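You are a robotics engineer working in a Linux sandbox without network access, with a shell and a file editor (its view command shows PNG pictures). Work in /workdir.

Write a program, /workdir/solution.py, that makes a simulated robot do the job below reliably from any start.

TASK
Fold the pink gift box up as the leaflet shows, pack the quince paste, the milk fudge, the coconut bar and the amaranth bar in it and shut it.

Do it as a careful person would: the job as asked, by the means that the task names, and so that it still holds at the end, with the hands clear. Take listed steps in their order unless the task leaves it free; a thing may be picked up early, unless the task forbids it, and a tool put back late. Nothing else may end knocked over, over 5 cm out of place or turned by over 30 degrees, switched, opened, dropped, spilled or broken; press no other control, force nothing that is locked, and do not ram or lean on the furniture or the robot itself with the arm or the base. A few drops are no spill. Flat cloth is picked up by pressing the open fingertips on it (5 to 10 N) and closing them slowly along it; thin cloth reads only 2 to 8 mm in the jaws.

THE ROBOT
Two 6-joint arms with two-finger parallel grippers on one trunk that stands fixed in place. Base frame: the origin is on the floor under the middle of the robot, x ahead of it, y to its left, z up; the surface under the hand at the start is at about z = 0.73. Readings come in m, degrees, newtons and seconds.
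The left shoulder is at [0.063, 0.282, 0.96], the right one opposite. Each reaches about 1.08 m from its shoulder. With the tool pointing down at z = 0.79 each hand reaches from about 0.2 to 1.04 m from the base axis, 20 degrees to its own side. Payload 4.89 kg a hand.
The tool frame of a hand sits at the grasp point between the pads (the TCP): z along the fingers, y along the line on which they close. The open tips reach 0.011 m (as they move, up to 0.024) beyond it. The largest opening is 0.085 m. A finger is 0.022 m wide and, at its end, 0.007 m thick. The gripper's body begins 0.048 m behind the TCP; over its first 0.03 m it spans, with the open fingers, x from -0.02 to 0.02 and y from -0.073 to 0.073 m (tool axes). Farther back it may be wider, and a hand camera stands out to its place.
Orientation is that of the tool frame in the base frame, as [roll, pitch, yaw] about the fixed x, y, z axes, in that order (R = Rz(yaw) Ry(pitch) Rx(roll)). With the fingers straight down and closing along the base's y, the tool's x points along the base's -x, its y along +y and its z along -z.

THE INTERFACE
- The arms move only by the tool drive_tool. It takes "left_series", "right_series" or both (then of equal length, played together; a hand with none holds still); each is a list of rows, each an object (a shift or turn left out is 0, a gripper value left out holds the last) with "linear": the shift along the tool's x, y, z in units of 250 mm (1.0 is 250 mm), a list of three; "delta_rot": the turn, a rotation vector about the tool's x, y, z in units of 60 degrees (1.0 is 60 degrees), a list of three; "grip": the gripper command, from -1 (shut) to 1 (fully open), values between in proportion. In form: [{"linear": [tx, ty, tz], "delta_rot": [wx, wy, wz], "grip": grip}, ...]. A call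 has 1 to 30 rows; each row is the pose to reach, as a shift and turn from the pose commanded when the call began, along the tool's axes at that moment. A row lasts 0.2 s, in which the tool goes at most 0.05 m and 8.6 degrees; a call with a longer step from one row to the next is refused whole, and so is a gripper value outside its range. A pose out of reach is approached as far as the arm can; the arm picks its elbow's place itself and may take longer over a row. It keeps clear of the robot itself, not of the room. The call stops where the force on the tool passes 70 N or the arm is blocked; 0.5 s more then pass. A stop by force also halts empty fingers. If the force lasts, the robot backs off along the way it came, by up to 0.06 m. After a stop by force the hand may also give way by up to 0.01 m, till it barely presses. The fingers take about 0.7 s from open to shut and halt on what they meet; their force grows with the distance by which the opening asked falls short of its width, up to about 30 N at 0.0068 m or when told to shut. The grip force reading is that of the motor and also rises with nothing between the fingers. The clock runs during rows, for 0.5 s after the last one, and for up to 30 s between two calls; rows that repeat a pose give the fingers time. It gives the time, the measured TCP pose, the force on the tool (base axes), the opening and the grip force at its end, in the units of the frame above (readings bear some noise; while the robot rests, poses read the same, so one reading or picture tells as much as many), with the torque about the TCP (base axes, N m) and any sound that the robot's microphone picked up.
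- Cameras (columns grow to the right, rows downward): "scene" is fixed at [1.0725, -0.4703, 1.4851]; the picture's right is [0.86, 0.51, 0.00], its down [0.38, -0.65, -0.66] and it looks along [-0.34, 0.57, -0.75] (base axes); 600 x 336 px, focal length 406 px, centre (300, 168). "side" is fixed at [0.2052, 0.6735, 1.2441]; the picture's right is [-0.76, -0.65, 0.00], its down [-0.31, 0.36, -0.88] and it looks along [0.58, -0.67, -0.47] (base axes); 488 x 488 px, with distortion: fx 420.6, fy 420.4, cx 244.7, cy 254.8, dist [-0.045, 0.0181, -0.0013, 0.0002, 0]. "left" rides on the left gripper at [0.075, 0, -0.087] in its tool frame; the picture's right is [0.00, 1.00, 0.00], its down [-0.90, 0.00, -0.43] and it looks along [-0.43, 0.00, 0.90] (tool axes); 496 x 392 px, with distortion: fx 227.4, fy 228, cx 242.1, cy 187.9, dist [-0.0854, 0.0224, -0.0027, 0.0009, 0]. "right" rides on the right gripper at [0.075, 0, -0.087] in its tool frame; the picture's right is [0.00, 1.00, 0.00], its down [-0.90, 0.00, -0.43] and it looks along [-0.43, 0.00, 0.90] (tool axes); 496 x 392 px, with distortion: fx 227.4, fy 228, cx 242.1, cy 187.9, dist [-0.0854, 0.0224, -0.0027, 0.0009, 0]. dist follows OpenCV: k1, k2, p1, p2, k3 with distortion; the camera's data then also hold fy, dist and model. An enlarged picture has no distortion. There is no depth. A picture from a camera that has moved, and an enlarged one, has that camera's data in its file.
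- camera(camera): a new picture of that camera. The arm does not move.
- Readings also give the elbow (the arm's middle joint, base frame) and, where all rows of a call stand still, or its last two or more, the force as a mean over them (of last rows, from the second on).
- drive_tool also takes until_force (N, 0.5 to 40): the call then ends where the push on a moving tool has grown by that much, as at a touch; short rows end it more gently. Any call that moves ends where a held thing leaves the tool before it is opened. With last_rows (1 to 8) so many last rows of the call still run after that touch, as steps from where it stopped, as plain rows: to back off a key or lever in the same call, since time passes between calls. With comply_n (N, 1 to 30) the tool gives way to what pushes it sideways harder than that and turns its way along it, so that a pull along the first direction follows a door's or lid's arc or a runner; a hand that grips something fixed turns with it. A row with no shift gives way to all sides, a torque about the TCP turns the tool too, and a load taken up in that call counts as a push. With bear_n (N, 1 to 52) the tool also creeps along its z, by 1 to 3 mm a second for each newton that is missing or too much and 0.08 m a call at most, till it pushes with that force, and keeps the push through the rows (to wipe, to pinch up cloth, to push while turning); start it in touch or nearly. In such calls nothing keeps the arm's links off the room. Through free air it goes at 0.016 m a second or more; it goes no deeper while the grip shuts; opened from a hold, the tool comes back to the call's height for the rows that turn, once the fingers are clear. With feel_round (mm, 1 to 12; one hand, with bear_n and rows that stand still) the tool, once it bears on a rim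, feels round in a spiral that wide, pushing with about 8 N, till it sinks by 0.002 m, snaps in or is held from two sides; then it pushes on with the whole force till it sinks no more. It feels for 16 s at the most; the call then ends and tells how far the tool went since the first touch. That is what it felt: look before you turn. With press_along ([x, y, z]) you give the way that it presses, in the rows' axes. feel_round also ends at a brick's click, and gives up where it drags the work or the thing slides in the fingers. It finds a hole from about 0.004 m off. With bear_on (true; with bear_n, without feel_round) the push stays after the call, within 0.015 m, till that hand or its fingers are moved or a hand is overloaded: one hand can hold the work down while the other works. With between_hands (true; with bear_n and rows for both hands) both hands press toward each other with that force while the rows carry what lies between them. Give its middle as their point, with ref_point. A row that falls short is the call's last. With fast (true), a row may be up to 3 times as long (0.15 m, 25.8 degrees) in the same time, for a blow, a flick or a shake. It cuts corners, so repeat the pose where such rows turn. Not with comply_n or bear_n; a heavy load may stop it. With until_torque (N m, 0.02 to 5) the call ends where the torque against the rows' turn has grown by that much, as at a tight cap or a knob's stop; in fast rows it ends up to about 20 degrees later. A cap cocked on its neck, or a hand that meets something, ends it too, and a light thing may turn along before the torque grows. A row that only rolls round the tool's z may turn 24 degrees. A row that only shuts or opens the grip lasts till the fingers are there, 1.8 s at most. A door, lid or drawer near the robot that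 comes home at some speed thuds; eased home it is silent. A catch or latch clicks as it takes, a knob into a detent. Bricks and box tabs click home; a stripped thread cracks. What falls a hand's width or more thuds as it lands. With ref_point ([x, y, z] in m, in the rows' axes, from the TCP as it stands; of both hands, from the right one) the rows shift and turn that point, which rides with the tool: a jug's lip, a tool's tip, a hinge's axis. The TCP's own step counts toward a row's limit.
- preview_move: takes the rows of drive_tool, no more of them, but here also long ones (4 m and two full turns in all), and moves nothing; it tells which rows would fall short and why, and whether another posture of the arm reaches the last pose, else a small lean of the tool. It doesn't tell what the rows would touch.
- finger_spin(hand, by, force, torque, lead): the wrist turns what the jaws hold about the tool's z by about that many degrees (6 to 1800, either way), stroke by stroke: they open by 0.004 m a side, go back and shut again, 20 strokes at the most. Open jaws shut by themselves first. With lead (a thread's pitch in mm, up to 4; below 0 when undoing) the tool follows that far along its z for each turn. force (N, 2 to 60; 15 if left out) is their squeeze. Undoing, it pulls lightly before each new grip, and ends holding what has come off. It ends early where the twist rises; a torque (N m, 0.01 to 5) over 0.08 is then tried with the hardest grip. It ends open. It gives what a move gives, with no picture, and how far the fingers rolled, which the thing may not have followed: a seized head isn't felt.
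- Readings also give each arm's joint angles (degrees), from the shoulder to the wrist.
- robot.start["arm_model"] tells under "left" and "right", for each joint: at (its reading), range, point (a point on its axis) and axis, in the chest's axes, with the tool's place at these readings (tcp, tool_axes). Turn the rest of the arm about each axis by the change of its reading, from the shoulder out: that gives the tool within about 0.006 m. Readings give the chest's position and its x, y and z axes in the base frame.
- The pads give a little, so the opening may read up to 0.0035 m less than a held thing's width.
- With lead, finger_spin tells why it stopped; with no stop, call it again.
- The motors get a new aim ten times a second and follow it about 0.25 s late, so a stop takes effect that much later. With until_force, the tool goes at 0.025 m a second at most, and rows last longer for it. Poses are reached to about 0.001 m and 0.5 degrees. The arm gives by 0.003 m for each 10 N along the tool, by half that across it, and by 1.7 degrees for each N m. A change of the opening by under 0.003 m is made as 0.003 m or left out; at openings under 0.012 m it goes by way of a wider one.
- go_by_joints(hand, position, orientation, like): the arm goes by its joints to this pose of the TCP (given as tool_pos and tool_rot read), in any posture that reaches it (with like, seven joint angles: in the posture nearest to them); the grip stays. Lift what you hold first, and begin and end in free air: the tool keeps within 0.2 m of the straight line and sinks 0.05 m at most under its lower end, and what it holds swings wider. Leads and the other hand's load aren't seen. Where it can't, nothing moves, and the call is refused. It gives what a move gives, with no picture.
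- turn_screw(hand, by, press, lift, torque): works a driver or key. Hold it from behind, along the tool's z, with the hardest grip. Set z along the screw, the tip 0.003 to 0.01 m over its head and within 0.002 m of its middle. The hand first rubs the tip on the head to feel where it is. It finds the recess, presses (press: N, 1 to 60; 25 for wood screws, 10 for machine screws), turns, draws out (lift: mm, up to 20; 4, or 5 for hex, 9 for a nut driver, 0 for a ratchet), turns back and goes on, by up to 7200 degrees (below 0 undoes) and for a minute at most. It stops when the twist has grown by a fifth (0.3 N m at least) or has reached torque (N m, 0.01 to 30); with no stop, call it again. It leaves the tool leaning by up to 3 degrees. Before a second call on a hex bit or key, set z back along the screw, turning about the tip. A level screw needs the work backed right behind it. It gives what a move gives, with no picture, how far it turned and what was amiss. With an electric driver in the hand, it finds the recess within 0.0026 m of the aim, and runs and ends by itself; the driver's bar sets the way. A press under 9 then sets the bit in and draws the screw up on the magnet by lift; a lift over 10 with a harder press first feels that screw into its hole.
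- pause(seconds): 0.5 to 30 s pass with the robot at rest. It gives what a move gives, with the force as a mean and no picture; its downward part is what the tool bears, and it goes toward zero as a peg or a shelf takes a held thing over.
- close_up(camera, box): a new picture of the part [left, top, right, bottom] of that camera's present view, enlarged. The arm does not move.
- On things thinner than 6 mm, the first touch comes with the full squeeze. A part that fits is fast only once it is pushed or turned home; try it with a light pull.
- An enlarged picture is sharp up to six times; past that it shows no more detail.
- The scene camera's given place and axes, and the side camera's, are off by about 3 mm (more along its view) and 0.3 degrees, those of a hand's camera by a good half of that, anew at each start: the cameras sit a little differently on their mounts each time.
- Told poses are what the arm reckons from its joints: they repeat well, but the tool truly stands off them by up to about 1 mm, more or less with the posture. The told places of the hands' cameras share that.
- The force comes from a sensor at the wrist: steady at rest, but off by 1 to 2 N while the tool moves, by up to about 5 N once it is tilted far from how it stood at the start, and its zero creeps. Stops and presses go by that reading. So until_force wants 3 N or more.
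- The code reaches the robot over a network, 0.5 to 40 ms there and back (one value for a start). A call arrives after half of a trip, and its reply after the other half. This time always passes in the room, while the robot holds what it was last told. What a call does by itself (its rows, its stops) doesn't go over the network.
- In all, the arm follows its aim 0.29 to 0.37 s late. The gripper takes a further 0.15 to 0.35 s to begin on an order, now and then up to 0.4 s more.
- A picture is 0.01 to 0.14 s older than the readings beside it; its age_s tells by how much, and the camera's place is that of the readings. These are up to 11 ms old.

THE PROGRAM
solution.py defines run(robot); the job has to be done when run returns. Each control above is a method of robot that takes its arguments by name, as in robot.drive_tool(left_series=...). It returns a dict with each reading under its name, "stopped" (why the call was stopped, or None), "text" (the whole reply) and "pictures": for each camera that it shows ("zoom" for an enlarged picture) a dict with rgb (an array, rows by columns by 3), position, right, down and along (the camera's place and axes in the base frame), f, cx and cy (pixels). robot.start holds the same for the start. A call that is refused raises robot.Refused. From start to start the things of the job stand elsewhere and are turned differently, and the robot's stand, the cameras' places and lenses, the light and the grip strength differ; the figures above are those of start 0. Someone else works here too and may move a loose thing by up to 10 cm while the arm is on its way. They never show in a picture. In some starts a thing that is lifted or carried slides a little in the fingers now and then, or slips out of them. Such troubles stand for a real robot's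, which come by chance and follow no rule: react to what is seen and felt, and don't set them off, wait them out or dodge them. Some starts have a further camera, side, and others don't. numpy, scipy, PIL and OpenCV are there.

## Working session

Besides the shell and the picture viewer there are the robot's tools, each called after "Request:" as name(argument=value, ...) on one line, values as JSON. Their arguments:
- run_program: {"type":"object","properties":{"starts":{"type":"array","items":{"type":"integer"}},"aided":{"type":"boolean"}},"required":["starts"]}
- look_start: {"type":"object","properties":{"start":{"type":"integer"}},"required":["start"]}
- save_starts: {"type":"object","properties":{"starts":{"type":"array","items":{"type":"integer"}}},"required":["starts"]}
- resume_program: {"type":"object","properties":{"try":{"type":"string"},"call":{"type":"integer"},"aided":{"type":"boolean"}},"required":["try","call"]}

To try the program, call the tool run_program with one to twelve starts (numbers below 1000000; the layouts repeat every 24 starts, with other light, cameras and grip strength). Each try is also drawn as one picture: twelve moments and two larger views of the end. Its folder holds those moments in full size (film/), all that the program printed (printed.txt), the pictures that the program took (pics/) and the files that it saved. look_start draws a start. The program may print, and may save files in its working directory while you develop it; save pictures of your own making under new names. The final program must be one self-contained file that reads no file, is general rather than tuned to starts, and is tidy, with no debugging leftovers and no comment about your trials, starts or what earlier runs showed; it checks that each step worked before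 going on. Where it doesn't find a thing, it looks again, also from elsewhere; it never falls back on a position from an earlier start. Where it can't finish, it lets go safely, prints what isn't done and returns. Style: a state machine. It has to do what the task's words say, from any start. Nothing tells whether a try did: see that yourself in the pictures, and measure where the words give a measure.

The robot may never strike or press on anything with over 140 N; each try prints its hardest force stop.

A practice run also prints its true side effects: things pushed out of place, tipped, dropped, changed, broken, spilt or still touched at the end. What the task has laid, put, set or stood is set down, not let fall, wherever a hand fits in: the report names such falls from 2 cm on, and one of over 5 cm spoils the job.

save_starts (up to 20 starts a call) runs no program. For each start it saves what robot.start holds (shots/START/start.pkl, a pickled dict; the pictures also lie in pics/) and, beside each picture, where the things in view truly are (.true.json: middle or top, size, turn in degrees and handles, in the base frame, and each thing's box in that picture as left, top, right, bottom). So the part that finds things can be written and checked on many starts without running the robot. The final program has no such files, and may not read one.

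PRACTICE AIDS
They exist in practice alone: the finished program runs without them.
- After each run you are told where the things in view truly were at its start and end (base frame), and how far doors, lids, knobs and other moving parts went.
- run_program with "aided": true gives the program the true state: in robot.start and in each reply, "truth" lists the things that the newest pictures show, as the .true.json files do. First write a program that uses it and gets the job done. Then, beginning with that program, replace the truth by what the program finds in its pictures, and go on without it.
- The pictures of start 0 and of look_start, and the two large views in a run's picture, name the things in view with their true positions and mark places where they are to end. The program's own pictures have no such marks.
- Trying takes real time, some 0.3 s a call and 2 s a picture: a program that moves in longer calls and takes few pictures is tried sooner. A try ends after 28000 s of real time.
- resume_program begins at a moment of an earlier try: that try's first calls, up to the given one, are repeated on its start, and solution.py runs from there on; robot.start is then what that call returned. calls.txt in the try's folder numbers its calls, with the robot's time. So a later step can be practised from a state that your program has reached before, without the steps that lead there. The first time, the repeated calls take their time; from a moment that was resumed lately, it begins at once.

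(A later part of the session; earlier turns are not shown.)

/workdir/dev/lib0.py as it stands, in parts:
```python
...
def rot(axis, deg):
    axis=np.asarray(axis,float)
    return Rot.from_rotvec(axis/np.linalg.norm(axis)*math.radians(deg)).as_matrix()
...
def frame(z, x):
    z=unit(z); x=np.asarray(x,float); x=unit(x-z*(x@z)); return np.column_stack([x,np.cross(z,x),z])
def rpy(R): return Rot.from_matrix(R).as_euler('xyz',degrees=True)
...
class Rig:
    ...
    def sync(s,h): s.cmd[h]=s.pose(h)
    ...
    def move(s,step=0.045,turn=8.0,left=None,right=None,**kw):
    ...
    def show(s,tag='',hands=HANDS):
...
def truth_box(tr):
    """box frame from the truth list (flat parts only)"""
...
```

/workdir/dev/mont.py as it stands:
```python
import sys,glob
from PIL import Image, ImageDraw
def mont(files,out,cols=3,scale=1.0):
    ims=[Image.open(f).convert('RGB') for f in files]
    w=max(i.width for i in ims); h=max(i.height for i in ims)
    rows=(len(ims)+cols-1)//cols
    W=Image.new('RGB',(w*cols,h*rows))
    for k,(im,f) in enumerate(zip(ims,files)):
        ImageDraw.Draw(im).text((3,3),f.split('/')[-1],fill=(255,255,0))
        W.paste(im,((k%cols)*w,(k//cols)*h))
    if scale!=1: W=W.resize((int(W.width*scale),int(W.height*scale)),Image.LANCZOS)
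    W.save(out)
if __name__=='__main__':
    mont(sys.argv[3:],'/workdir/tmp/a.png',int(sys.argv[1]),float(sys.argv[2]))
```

```bash
cd /workdir; cat > dev/last.sh <<'EOF'
#!/bin/bash
# usage: last.sh [cols] [scale]
d=$(ls -d /workdir/runs/* | sort | tail -1)
echo $d
cut -c1-${W:-260} $d/printed.txt
f=$(ls $d/pics/*.png | grep -v /000_)
[ -n "$f" ] && python3 /workdir/dev/mont.py ${1:-4} ${2:-1} $f
EOF
chmod +x dev/last.sh; dev/last.sh
```

```text
/workdir/runs/006_start7
STOPPED stopped in row 10 (left hand): the force on the tool changed by as muc
STOPPED stopped in row 13 (right hand): the force on the tool changed by as mu
[11.5] rtouch | l t=[-29.7   0.2   2.3] e=[-0.1  0.4 -0.8] F=[-3.  -3.6 13.7] | r t=[214.7  -0.5   0. ] e=[0. 0. 0.] F=[-0.3  0.5  0.4] box [0.776, -0.052, 0.731] y-98.0 t0 riw=-0 rwt=-0 low=0 fw=0 bw=-0 row=0 lwt=-0 lfe=0 lbe=0 liw=-0
STOPPED stopped in row 15 (right hand): the force on the tool changed by as mu
[15.0] edge | r t=[ 2.039e+02 -6.000e-01  2.000e-01] e=[0. 0. 0.] F=[1.4 0.9 0.6] box [0.776, -0.052, 0.731] y-98.0 t0 riw=-0 rwt=-0 low=0 fw=0 bw=0 row=0.1 lwt=-0 lfe=0 lbe=0 rfe=0
[16.1] up | r t=[203.8  -0.6   0. ] e=[ 0.7 -0.  -0.2] F=[ 3.2 -0.   2. ] box [0.776, -0.052, 0.731] y-98.0 t0 riw=-0 rwt=-0 low=0 fw=0 bw=0 row=-0 lwt=-0 lfe=0 lbe=0 rfe=0
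[17.2] up | r t=[203.8  -0.3   1. ] e=[ 1.1  0.3 -0.7] F=[3.6 0.4 0.1] box [0.776, -0.052, 0.731] y-98.0 t0 riw=-0 rwt=-0 low=0 fw=0 bw=0 row=0.6 lwt=-0 lfe=0 lbe=0 rfe=0
[18.3] up | r t=[203.7  -0.4   2.7] e=[ 1.2  0.2 -0.5] F=[ 2.7 -0.1  0.1] box [0.776, -0.052, 0.731] y-98.0 t0 riw=0 rwt=0.1 low=0 fw=0 bw=0 row=1.5 lwt=-0 lfe=0 lbe=0 rfe=0
[19.4] up | r t=[ 2.037e+02 -2.000e-01  5.800e+00] e=[ 1.5  0.4 -0.4] F=[ 5.2  0.1 -1.2] box [0.776, -0.052, 0.731] y-98.0 t0 riw=1.2 rwt=1.4 low=0 fw=0 bw=-0 row=1.9 lwt=-0 lfe=0 lbe=0 rfe=0
[19.4] pic box [0.776, -0.052, 0.731] y-98.0 t0 riw=1.2 rwt=1.4 low=0 fw=0 bw=-0 row=1.9 lwt=-0 lfe=0 lbe=0 rfe=0 taken
[20.6] up | r t=[202.9   0.   10.4] e=[1.5 0.6 0.2] F=[ 5.2  1.1 -0.1] box [0.776, -0.052, 0.731] y-98.0 t0 riw=3.6 rwt=3.8 low=0 fw=0 bw=0 row=2 lwt=-0 lfe=0 lbe=0 rfe=0
[21.7] up | r t=[2.016e+02 1.000e-01 1.540e+01] e=[1.7 0.7 0.2] F=[ 5.7 -0.5  0.7] box [0.776, -0.052, 0.731] y-98.0 t0 riw=8.5 rwt=8.5 low=0 fw=0 bw=0 row=-0 lwt=-0 lfe=0 lbe=0 rfe=0
[21.7] pic box [0.776, -0.052, 0.731] y-98.0 t0 riw=8.5 rwt=8.5 low=0 fw=0 bw=0 row=-0 lwt=-0 lfe=0 lbe=0 rfe=0 taken
[22.8] up | r t=[197.7  -0.2  25.1] e=[ 1.7  0.4 -0.1] F=[5.6 2.3 0.7] box [0.776, -0.052, 0.731] y-98.0 t0 riw=14.4 rwt=14.1 low=0 fw=0 bw=0 row=-0 lwt=-0 lfe=0 lbe=0 rfe=0
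[23.9] up | r t=[ 1.907e+02 -1.000e-01  3.570e+01] e=[0.8 0.4 0.5] F=[3.9 1.2 0.7] box [0.776, -0.052, 0.731] y-98.0 t0 riw=25.3 rwt=17 low=0 fw=0 bw=0 row=-0 lwt=-0 lfe=0 lbe=0 rfe=0
[23.9] pic box [0.776, -0.052, 0.731] y-98.0 t0 riw=25.3 rwt=17 low=0 fw=0 bw=0 row=-0 lwt=-0 lfe=0 lbe=0 rfe=0 taken
[26.2] off | r t=[220.4  -0.3  94.6] e=[ 0.5  0.2 -0.6] F=[ 0.5  0.4 -0.6] box [0.776, -0.052, 0.731] y-98.0 t0 low=0 fw=0 bw=0 lwt=-0 lfe=0 lbe=0 riw=6.1 liw=-0 rwt=1.2 row=0
[26.2] pic box [0.776, -0.052, 0.731] y-98.0 t0 low=0 fw=0 bw=0 lwt=-0 lfe=0 lbe=0 riw=6.1 liw=-0 rwt=1.2 row=0 taken
```

View /workdir/tmp/a.png

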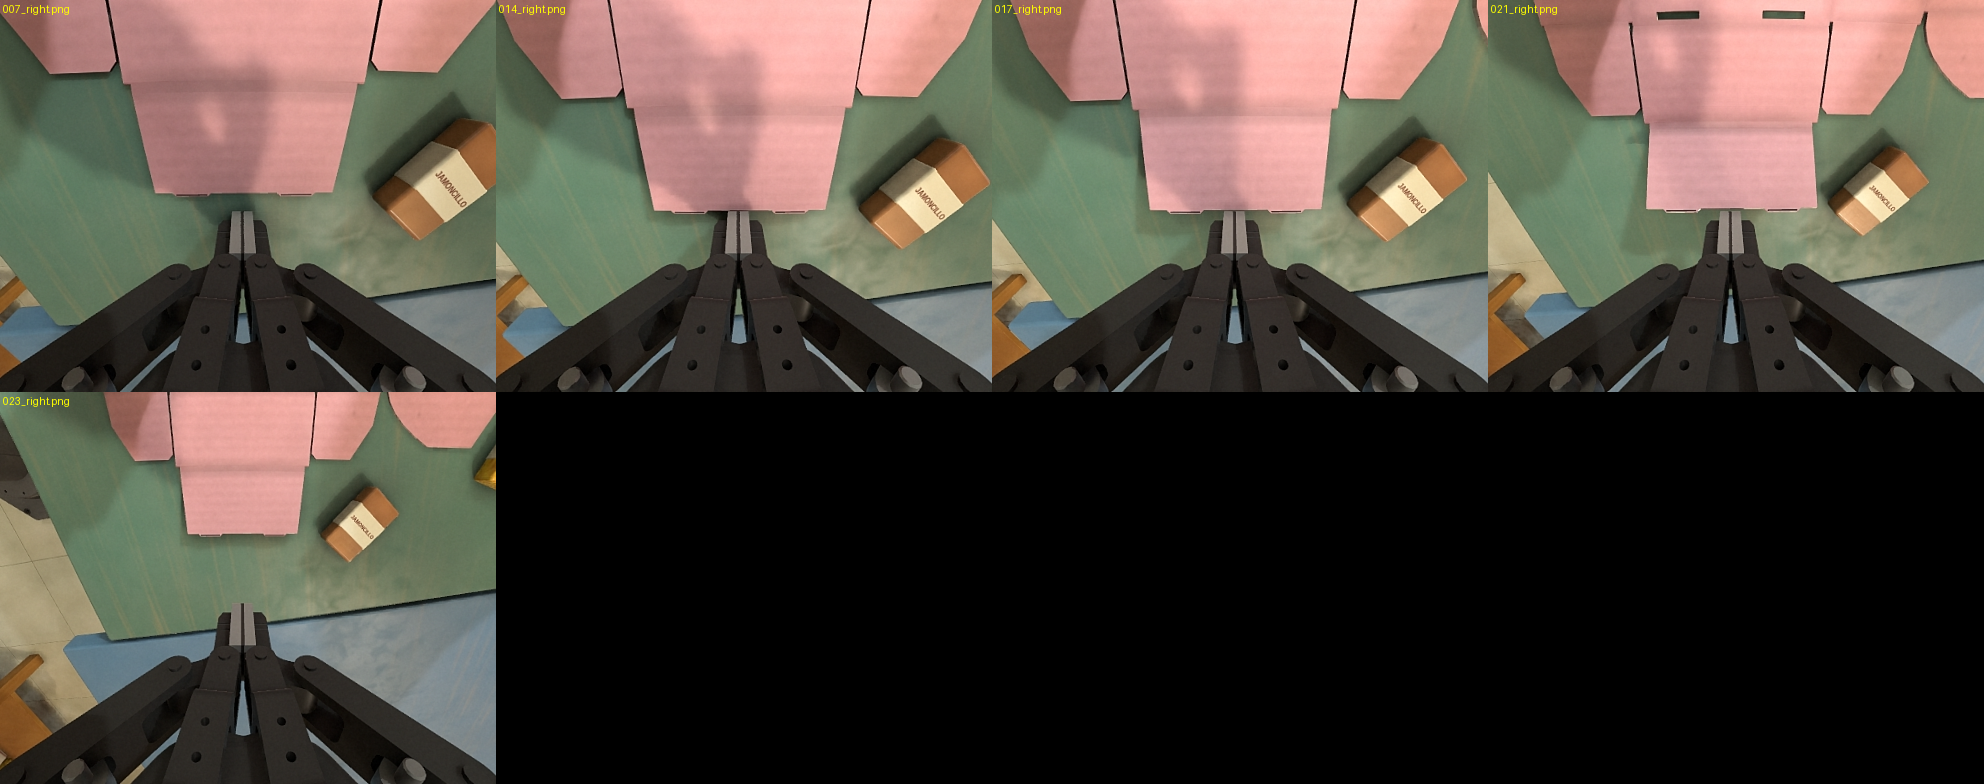

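```bash
cd /workdir; cat > dev/vis0.py <<'EOF'
import numpy as np, cv2, json, pickle, glob
from PIL import Image
def project(pic,P):
    d=np.asarray(P,float)-np.asarray(pic['position'])
    z=d@np.asarray(pic['along']); zz=np.where(z>1e-3,z,np.nan)
    x=d@np.asarray(pic['right'])/zz; y=d@np.asarray(pic['down'])/zz
    if pic.get('dist') is not None:
        k1,k2,p1,p2,k3=pic['dist']; r2=x*x+y*y; q=1+r2*(k1+r2*(k2+r2*k3))
        x,y=x*q+2*p1*x*y+p2*(r2+2*x*x),y*q+p1*(r2+2*y*y)+2*p2*x*y
    return np.stack([pic['cx']+pic['f']*x,pic['cy']+pic.get('fy',pic['f'])*y],-1)
def sample(pic,P,off=0.0):
    uv=np.nan_to_num(project(pic,P),nan=-10).astype(np.float32)-off
    return cv2.remap(pic['rgb'],uv[...,0],uv[...,1],cv2.INTER_LINEAR)
def load(path):
    p=json.load(open(path+'.json')); p['rgb']=np.array(Image.open(path+'.png').convert('RGB')); return p
def truth(s):
    T={}
    for f in glob.glob(f'/workdir/shots/{s}/pics/*.true.json'):
        for t in json.load(open(f))['things']: T[t['name']]=t
    return T
EOF
cat > tmp/o.py <<'EOF'
import sys; sys.path.insert(0,'dev')
from vis0 import *
res=0.0025
xs=np.arange(1.2,0.45,-res); ys=np.arange(0.6,-0.6,-res)
P=np.stack(np.broadcast_arrays(xs[:,None],ys[None,:],0.73),-1)
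ims=[]
for s in range(24):
    im=sample(load(f'shots/{s}/pics/000_scene'),P).copy()
    for x in np.arange(0.5,1.2,0.1):
        r=int(round((1.2-x)/res)); im[r,::4]=255; cv2.putText(im,'%.1f'%x,(0,r),0,0.35,(255,255,0))
    for y in np.arange(-0.4,0.6,0.2):
        c=int(round((0.6-y)/res)); im[::4,c]=255; cv2.putText(im,'%.1f'%y,(c,295),0,0.35,(255,255,0))
    cv2.putText(im,str(s),(30,25),0,0.8,(0,255,255),2)
    ims.append(im[:300,:480])
Image.fromarray(np.vstack([np.hstack(ims[i:i+4]) for i in range(0,24,4)])).save('tmp/a.png')
EOF
python3 tmp/o.py
```

```text
(no output)
```

View /workdir/tmp/a.png

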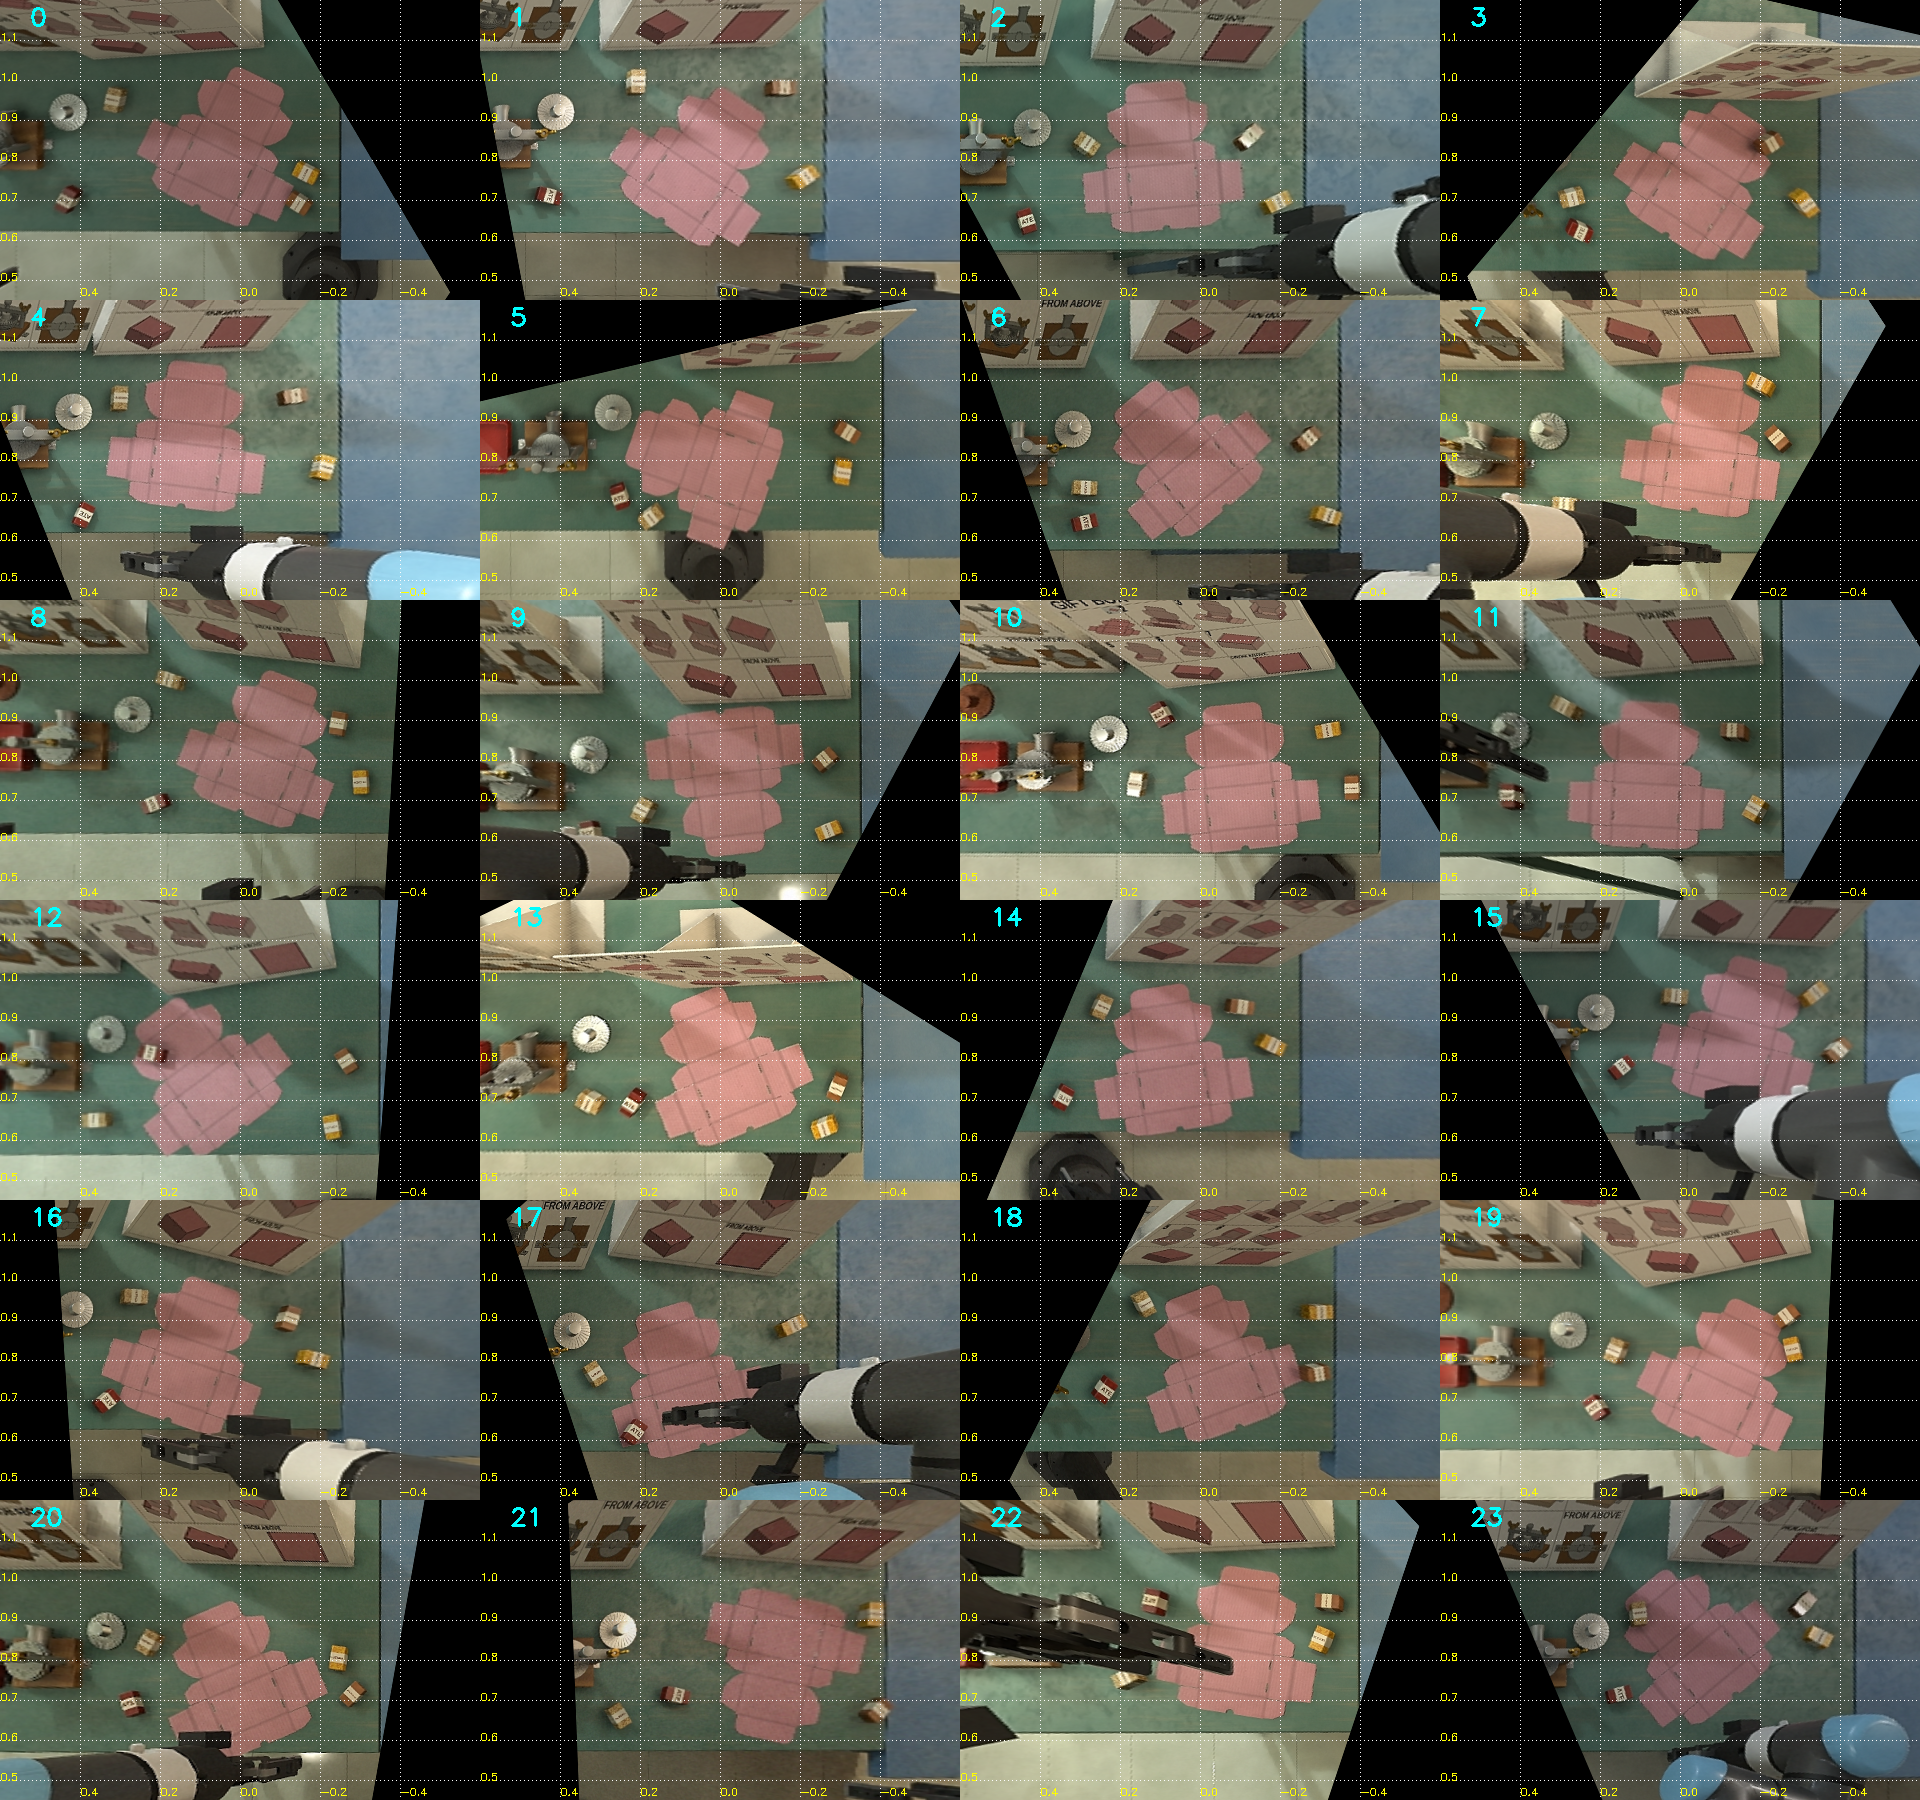

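```bash
cd /workdir; cat > dev/e3.py <<'EOF'
def run(robot):
    g=Rig(robot)
    c,B=truth_box(robot.start['truth']); g.c,g.B=c,B
    D=frame([0,0,-1],[-1,0,0])
    g.move(right=[([0.80,-0.09,0.90],D,1)],left=[([0.6,0.35,1.0],D,1)])
    for b in ([150,100,350,258],):
        robot.close_up(camera='right',box=b)
    R=frame([0,0,-1],[0,1,0])
    g.move(right=[([0.88,-0.22,0.90],R,1)])
    robot.close_up(camera='right',box=[100,0,400,237])
    # gripper portraits by the left camera
    Rl=frame([0,-0.9,-0.43],[0,0,1])
    Rl=frame([0,-1,-0.48*-1],[0,0,1])
    g.move(right=[([0.70,-0.15,0.95],D,1)])
    Rl=frame([0,-1,-0.3],[0,0,1])
    r=robot.go_by_joints(hand='left',position=[0.70,0.10,1.05],orientation=[float(a) for a in rpy(frame([0,-1,-0.45],[-1,0,0]))])
    g.r=r; g.sync('left'); g.show('l')
    r=robot.camera(camera='left')
    for yaw,grip in ((0,1),(90,1),(90,0),(90,-1),(0,-1)):
        g.move(right=[([0.70,-0.15,0.95],rot([0,0,1],yaw)@D,grip)]+[([0.70,-0.15,0.95],rot([0,0,1],yaw)@D,grip)]*4)
        print(g.r['right_tool_pos'],g.r['right_tool_rot'],g.r['right_gripper_width'])
        robot.close_up(camera='side',box=[230,60,400,230])
EOF
cat dev/lib0.py dev/e3.py > solution.py; python3 - <<'EOF'
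import sys; sys.path.insert(0,'dev')
from vis0 import *
for s in range(24):
    for cam in ('scene','side'):
        p=load(f'shots/{s}/pics/000_{cam}')
        print(s,cam,p['position'],np.round(p['along'],2),p['f'],p['rgb'].shape[:2],end=' | ')
    print()
EOF
```

```text
0 scene [1.0725, -0.4703, 1.4851] [-0.34  0.57 -0.75] 406.4 (336, 600) | 0 side [0.2052, 0.6735, 1.2441] [ 0.58 -0.67 -0.47] 420.6 (488, 488) | 
1 scene [0.665, 0.7967, 1.4162] [ 0.13 -0.72 -0.68] 340.1 (336, 600) | 1 side [0.1675, 1.12, 1.1842] [ 0.49 -0.82 -0.28] 642.1 (488, 488) | 
2 scene [0.4573, 0.6602, 1.4943] [ 0.31 -0.57 -0.76] 333.2 (336, 600) | 2 side [-0.0501, -0.7148, 1.1662] [ 0.67  0.69 -0.27] 642.1 (488, 488) | 
3 scene [1.135, 0.5453, 1.3836] [-0.51 -0.6  -0.61] 461.6 (336, 600) | 3 side [0.4003, -1.0539, 1.3261] [ 0.28  0.86 -0.43] 642.1 (488, 488) | 
4 scene [0.6538, 0.7281, 1.4614] [ 0.25 -0.63 -0.73] 328.8 (336, 600) | 4 side [0.4863, -0.668, 1.1302] [ 0.35  0.86 -0.37] 549.7 (488, 488) | 
5 scene [1.2537, 0.0492, 1.5842] [-0.55 -0.13 -0.82] 393.5 (336, 600) | 5 side [0.4849, 0.7654, 1.1344] [ 0.24 -0.91 -0.34] 482.9 (488, 488) | 
6 scene [0.5579, 0.622, 1.4759] [ 0.23 -0.65 -0.73] 344.6 (336, 600) | 6 side [0.2857, -0.6964, 1.1421] [ 0.51  0.78 -0.36] 451.3 (488, 488) | 
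7 scene [0.5058, -0.6372, 1.4107] [ 0.39  0.68 -0.62] 461.6 (336, 600) | 7 side [0.2912, 0.6939, 1.1333] [ 0.51 -0.78 -0.37] 561.8 (488, 488) | 
8 scene [0.7672, -0.6028, 1.4887] [ 0.04  0.65 -0.76] 372.8 (336, 600) | 8 side [0.2368, 0.9523, 1.1972] [ 0.48 -0.83 -0.3 ] 642.1 (488, 488) | 
9 scene [0.5189, -0.6048, 1.4711] [ 0.32  0.6  -0.74] 400.3 (336, 600) | 9 side [0.1181, 0.5646, 1.2231] [ 0.63 -0.64 -0.44] 594.4 (488, 488) | 
10 scene [0.9792, -0.5785, 1.5613] [-0.3   0.5  -0.81] 371.2 (336, 600) | 10 side [-0.082, 0.6972, 1.1791] [ 0.65 -0.71 -0.27] 642.1 (488, 488) | 
11 scene [0.261, -0.8408, 1.4934] [ 0.41  0.74 -0.53] 461.6 (336, 600) | 11 side [0.3964, -1.4478, 1.1573] [ 0.23  0.96 -0.18] 642.1 (488, 488) | 
12 scene [0.7207, -0.5836, 1.5207] [ 0.05  0.66 -0.75] 349.8 (336, 600) | 12 side [0.1302, 1.0762, 1.0949] [ 0.47 -0.86 -0.21] 642.1 (488, 488) | 
13 scene [1.2552, -0.422, 1.4281] [-0.61  0.38 -0.69] 340.4 (336, 600) | 13 side [0.534, -0.805, 1.0856] [ 0.29  0.91 -0.28] 451.5 (488, 488) | 
14 scene [1.0157, 0.6419, 1.4693] [-0.27 -0.65 -0.71] 421.6 (336, 600) | 14 side [0.2243, 0.6948, 1.0853] [ 0.61 -0.74 -0.28] 564.4 (488, 488) | 
15 scene [0.6107, 0.4955, 1.4874] [ 0.32 -0.61 -0.73] 384.3 (336, 600) | 15 side [-0.0626, -0.8773, 1.091] [ 0.72  0.67 -0.18] 642.1 (488, 488) | 
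16 scene [0.747, 0.7405, 1.3848] [ 0.05 -0.75 -0.66] 380.8 (336, 600) | 16 side [0.3923, -0.529, 1.2293] [ 0.44  0.77 -0.46] 482.0 (488, 488) | 
17 scene [0.6008, 0.6959, 1.4353] [ 0.22 -0.67 -0.71] 461.6 (336, 600) | 17 side [0.5015, -0.7307, 1.1197] [ 0.25  0.91 -0.33] 461.2 (488, 488) | 
18 scene [1.105, 0.6035, 1.3343] [-0.37 -0.73 -0.58] 410.9 (336, 600) | 18 side [0.2064, 0.5739, 1.0806] [ 0.65 -0.71 -0.27] 468.5 (488, 488) | 
19 scene [0.7283, -0.6079, 1.5394] [ 0.03  0.63 -0.78] 414.1 (336, 600) | 19 side [0.3853, 0.6618, 1.1975] [ 0.36 -0.83 -0.42] 541.2 (488, 488) | 
20 scene [0.6524, -0.6185, 1.4855] [ 0.12  0.67 -0.74] 372.1 (336, 600) | 20 side [-0.1664, 1.2197, 1.3056] [ 0.54 -0.79 -0.28] 642.1 (488, 488) | 
21 scene [0.6428, 0.7461, 1.3773] [ 0.03 -0.81 -0.59] 388.6 (336, 600) | 21 side [0.11, -0.6875, 1.1428] [ 0.62  0.7  -0.35] 407.5 (488, 488) | 
22 scene [0.5691, -0.8261, 1.3172] [ 0.27  0.8  -0.54] 461.6 (336, 600) | 22 side [0.4125, 0.9143, 1.3834] [ 0.32 -0.84 -0.45] 642.1 (488, 488) | 
23 scene [0.5096, 0.674, 1.7235] [ 0.27 -0.62 -0.73] 461.6 (336, 600) | 23 side [0.5764, -0.8247, 1.1834] [ 0.3   0.86 -0.4 ] 466.2 (488, 488) | 
```

```bash
cd /workdir; cat >> dev/lib0.py <<'EOF'
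LOG=[]
def print(*a):
    LOG.append(' '.join(str(x) for x in a))
    open('log.txt','w').write('\n'.join(LOG)+'\n')
np.set_printoptions(suppress=True,linewidth=200)
def project(pic,P):
    d=np.asarray(P,float)-np.asarray(pic['position'])
    z=d@np.asarray(pic['along']); zz=np.where(z>1e-3,z,np.nan)
    x=d@np.asarray(pic['right'])/zz; y=d@np.asarray(pic['down'])/zz
    if pic.get('dist') is not None:
        k1,k2,p1,p2,k3=pic['dist']; r2=x*x+y*y; q=1+r2*(k1+r2*(k2+r2*k3))
        x,y=x*q+2*p1*x*y+p2*(r2+2*x*x),y*q+p1*(r2+2*y*y)+2*p2*x*y
    return np.stack([pic['cx']+pic['f']*x,pic['cy']+pic.get('fy',pic['f'])*y],-1)
def zoom_at(robot,pic,cam,p,half):
    u,v=project(pic,p); d=(np.asarray(p)-pic['position'])@pic['along']; h=half*pic['f']/d
    H,W=pic['rgb'].shape[:2]
    return robot.close_up(camera=cam,box=[int(max(0,u-h*W/H)),int(max(0,v-h)),int(min(W,u+h*W/H)),int(min(H,v+h))])
EOF
cat > dev/e3.py <<'EOF'
def run(robot):
    g=Rig(robot)
    c,B=truth_box(robot.start['truth']); g.c,g.B=c,B
    print(c,rpy(B))
    D=frame([0,0,-1],[-1,0,0])
    side=robot.start['pictures']['side']
    P=np.array([0.50,-0.25,1.07])
    g.move(left=[([0.6,0.45,1.05],D,1)])
    for yaw,grip in ((0,1),(90,1),(90,0),(90,-1),(0,-1)):
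        g.move(right=[(P,rot([0,0,1],yaw)@D,grip)]+[(P,rot([0,0,1],yaw)@D,grip)]*4)
        print(g.r['right_tool_pos'],g.r['right_tool_rot'],g.r['right_gripper_width'])
        zoom_at(robot,side,'side',P+[0,0,0.05],0.1)
        if grip==-1: zoom_at(robot,side,'side',P+[0,0,0.01],0.045)
    g.move(right=[([0.55,-0.35,1.05],D,1)])
    sc=robot.start['pictures']['scene']
    for X,Y in ((0,200),(100,140),(140,0),(60,-70)):
        zoom_at(robot,sc,'scene',c+B@[X/1000,Y/1000,0],0.07)
EOF
cat dev/lib0.py dev/e3.py > solution.py; cat > dev/last.sh <<'EOF'
#!/bin/bash
# usage: last.sh [cols] [scale]
d=$(ls -d /workdir/runs/* | sort | tail -1)
echo $d; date
cut -c1-${W:-260} $d/log.txt; tail -n 20 $d/printed.txt
f=$(ls $d/pics/*.png | grep -v /000_)
[ -n "$f" ] && python3 /workdir/dev/mont.py ${1:-4} ${2:-1} $f
exit 0
EOF
```

```text
(no output)
```

Request:
run_program(starts=[17], aided=true)

```text
start 17: the program ran to its end; ended at 17 s after 18 calls; force stops 0; side effects: none; picture: runs/007_start17/film.png
truly, at the start (base frame, m): pink gift box middle [0.683, 0.07, 0.731], turned -73.0 degrees; quince paste middle [0.619, 0.22, 0.741], turned 143.0 degrees; pink gift box inside top [0.687, 0.071, 0.732], turned -73.0 degrees; milk fudge middle [0.68, -0.213, 0.739], turned 40.0 degrees; coconut bar middle [0.88, -0.169, 0.739], turned 116.0 degrees; amaranth bar middle [0.762, 0.316, 0.739], turned -148.0 degrees; pink gift box left inner wall middle [0.634, 0.231, 0.731], turned to 0.0 degrees (shut 90.0, open 0.0); brass wing nut middle [0.79, 0.447, 0.83], turned -90.0 degrees; pink gift box left wall top middle [0.642, 0.205, 0.731], turned to 0.0 degrees (shut 90.0, open 0.0); pink gift box left outer wall middle [0.65, 0.177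, 0.731], turned to -0.0 degrees (shut 90.0, open 0.0); pink gift box left back ear middle [0.727, 0.195, 0.731], turned to 0.0 degrees (shut 90.0, open 0.0); pink gift box left front ear middle [0.577, 0.15, 0.731], turned to -0.0 degrees (shut 90.0, open 0.0); mill bridge middle [0.79, 0.511, 0.819], turned -90.0 degrees; pink gift box left lid wing middle [0.808, 0.209, 0.731], turned to 0.0 degrees (shut 90.0, open 0.0); pink gift box back wall middle [0.759, 0.093, 0.731], turned to -0.0 degrees (shut 90.0, open 0.0); new grinding disc middle [0.87, 0.371, 0.742], turned -90.0 degrees
truly, at the end (base frame, m): pink gift box middle [0.683, 0.07, 0.731], turned -73.0 degrees; quince paste middle [0.619, 0.22, 0.741], turned 143.0 degrees; pink gift box inside top [0.687, 0.071, 0.732], turned -73.0 degrees; milk fudge middle [0.68, -0.213, 0.739], turned 40.0 degrees; coconut bar middle [0.88, -0.169, 0.739], turned 116.0 degrees; amaranth bar middle [0.762, 0.316, 0.739], turned -148.0 degrees; brass wing nut middle [0.79, 0.447, 0.83], turned -90.0 degrees; mill bridge middle [0.79, 0.511, 0.819], turned -90.0 degrees; brass wing nut middle [0.79, 0.575, 0.83], turned -90.0 degrees; pink gift box left inner wall middle [0.634, 0.231, 0.731], turned to 0.0 degrees (shut 90.0, open 0.0); pink gift box left wall top middle [0.642, 0.205, 0.731], turned to 0.0 degrees (shut 90.0, open 0.0); new grinding disc middle [0.87, 0.371, 0.742], turned -90.0 degrees; pink gift box left outer wall middle [0.65, 0.177, 0.731], turned to -0.0 degrees (shut 90.0, open 0.0); pink gift box left back ear middle [0.727, 0.195, 0.731], turned to 0.0 degrees (shut 90.0, open 0.0); red scrap tray middle [0.79, 0.686, 0.741], turned -90.0 degrees; pink gift box left front ear middle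 [0.577, 0.15, 0.731], turned to -0.0 degrees (shut 90.0, open 0.0)
truly, parts that move: pink gift box left inner wall turns from 90 (shut) to 0 (open) degrees: 0 at the start, 0 to 0 on the way, 0 at the end; pink gift box left wall top turns from 90 (shut) to 0 (open) degrees: 0 at the start, 0 to 0 on the way, 0 at the end; pink gift box left outer wall turns from 90 (shut) to 0 (open) degrees: -0 at the start, -0 to -0 on the way, -0 at the end; pink gift box left back ear turns from 90 (shut) to 0 (open) degrees: 0 at the start, 0 to 0 on the way, 0 at the end; pink gift box left front ear turns from 90 (shut) to 0 (open) degrees: -0 at the start, -0 to -0 on the way, -0 at the end; pink gift box left lid wing turns from 90 (shut) to 0 (open) degrees: 0 at the start, 0 to 0 on the way, 0 at the end; pink gift box back wall turns from 90 (shut) to 0 (open) degrees: -0 at the start, -0 to -0 on the way, -0 at the end; pink gift box right front ear turns from 90 (shut) to 0 (open) degrees: -0 at the start, -0 to -0 on the way, -0 at the end
```

```bash
cd /workdir; dev/last.sh; ls runs/007*
```

```text
/workdir/runs/007_start17
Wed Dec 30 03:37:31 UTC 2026
[0.68279999 0.07015935 0.73      ] [  0.           0.         -73.21845277]
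[0.4999, -0.2498, 1.07] [180.0, 0.0, -180.0] 0.0853
[0.5001, -0.2497, 1.0702] [179.9, 0.1, -90.0] 0.0853
[0.5001, -0.2497, 1.0702] [179.9, 0.1, -90.0] 0.0428
[0.5001, -0.2498, 1.0703] [179.9, 0.1, -90.0] 0.0
[0.5, -0.2498, 1.0704] [-180.0, 0.1, -179.9] 0.0
calls.txt
film
film.png
log.txt
pics
printed.txt
solution.py
```

View /workdir/tmp/a.png

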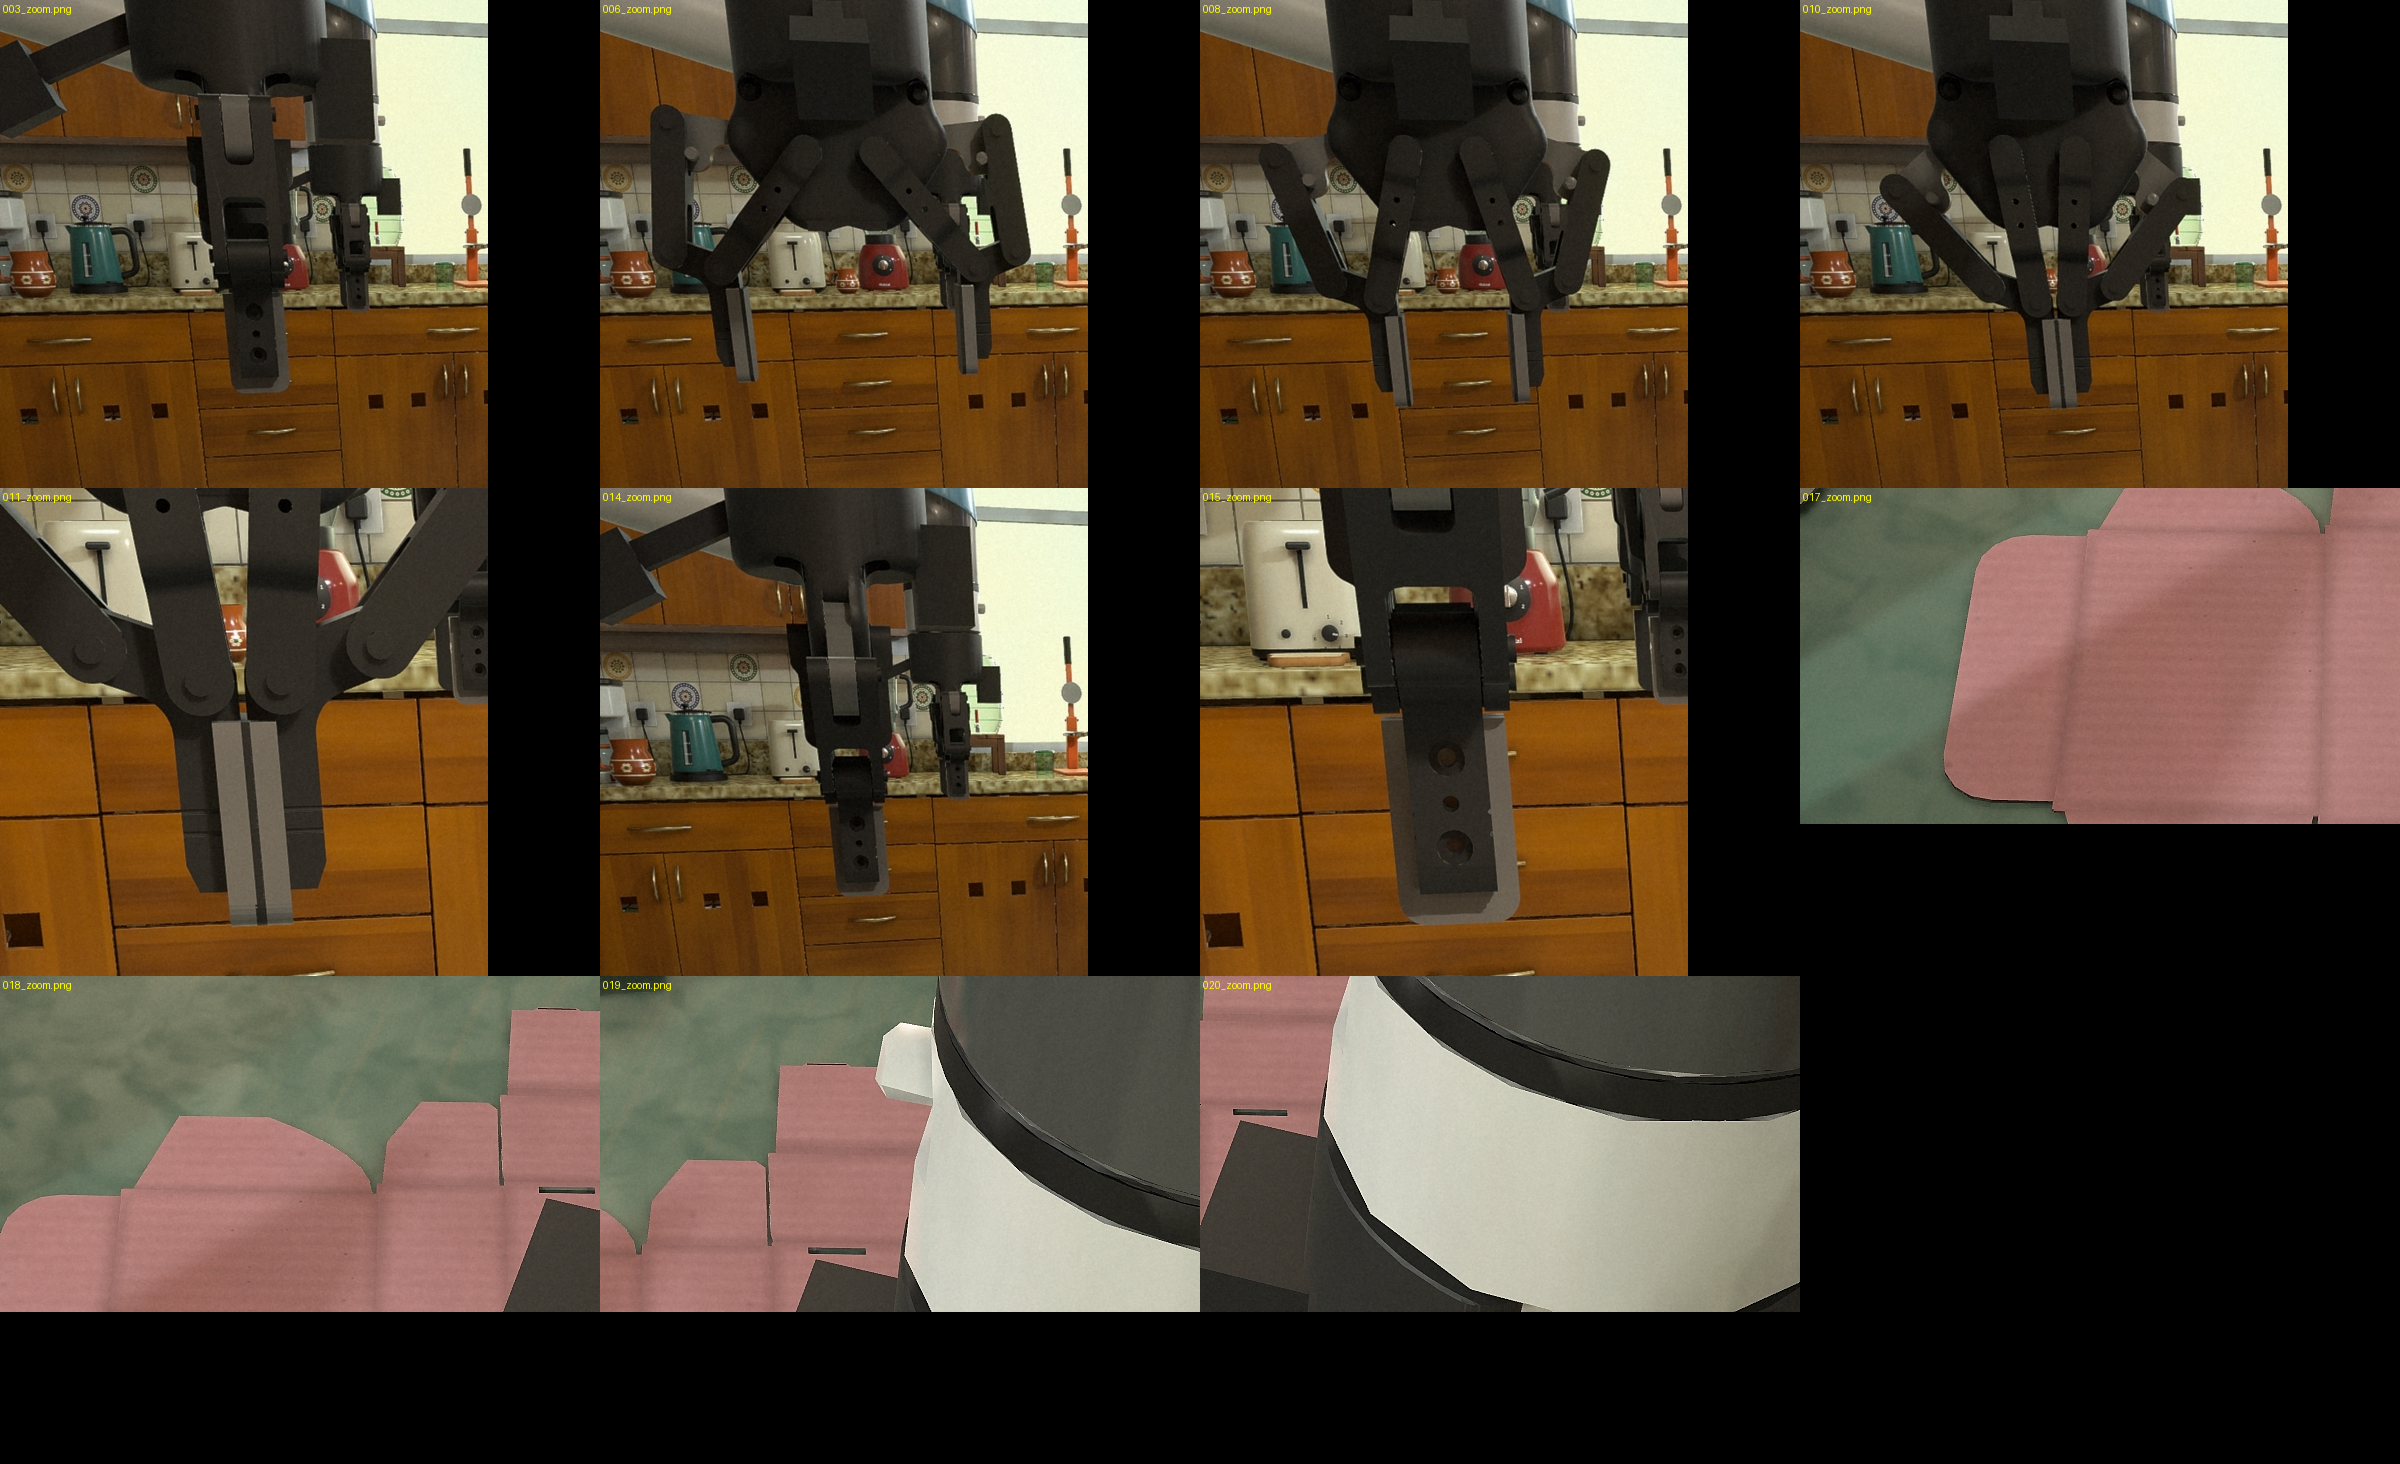

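```bash
cd /workdir; cat > tmp/o.py <<'EOF'
import sys; sys.path.insert(0,'dev')
from vis0 import *
def grid(im,x0,y0,res,step=10,sx=1,sy=1):
    H,W=im.shape[:2]
    for k in range(-400,401,step):
        c=int(round((k-x0)/res*sx)); r=int(round((k-y0)/res*sy))
        if 0<=c<W: im[::3,c]=(0,255,255) if k%50==0 else (150,150,150); (k%20==0) and cv2.putText(im,str(k),(c-8,10),0,0.35,(255,255,0))
        if 0<=r<H: im[r,::3]=(0,255,255) if k%50==0 else (150,150,150); (k%20==0) and cv2.putText(im,str(k),(0,r+3),0,0.35,(255,255,0))
    return im
out=[]
res=0.35
for n in ('003','006','008','010'):
    p=load(f'runs/007_start17/pics/{n}_zoom')
    u=np.arange(-100,90,res) if n=='003' else np.arange(-80,80,res); v=np.arange(145,-30,-res)
    P=np.stack(np.broadcast_arrays(0.5+u[None,:]/1000,-0.2498,1.07+v[:,None]/1000),-1)
    im=sample(p,P); im=(255*(im/255.)**0.6).astype(np.uint8)
    out.append(grid(im,u[0],v[0],res,sy=-1))
Image.fromarray(np.hstack(out)).save('tmp/a.png')
def box(c,yaw):
    a=np.radians(yaw); return np.array(c),np.array([[np.cos(a),-np.sin(a),0],[np.sin(a),np.cos(a),0],[0,0,1]])
res=0.25
out=[]
for path,(c,B),X,Y in (('runs/007_start17/pics/018_zoom',box([0.6828,0.07016,0.7316],-73.218),(40,140),(260,40)),('runs/007_start17/pics/017_zoom',box([0.6828,0.07016,0.7316],-73.218),(-100,100),(265,45)),('runs/004_start7/pics/012_zoom',box([0.7753,-0.052,0.7316],-98.42),(-200,20),(110,-110))):
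    u=np.arange(*X,res); v=np.arange(*Y,-res)
    P=np.stack(np.broadcast_arrays(u[None,:]/1000,v[:,None]/1000,0),-1)@B.T+c
    out.append(grid(sample(load(path),P),u[0],v[0],res,sy=-1))
Image.fromarray(np.hstack(out)).save('tmp/b.png')
EOF
python3 tmp/o.py
```

```text
(no output)
```

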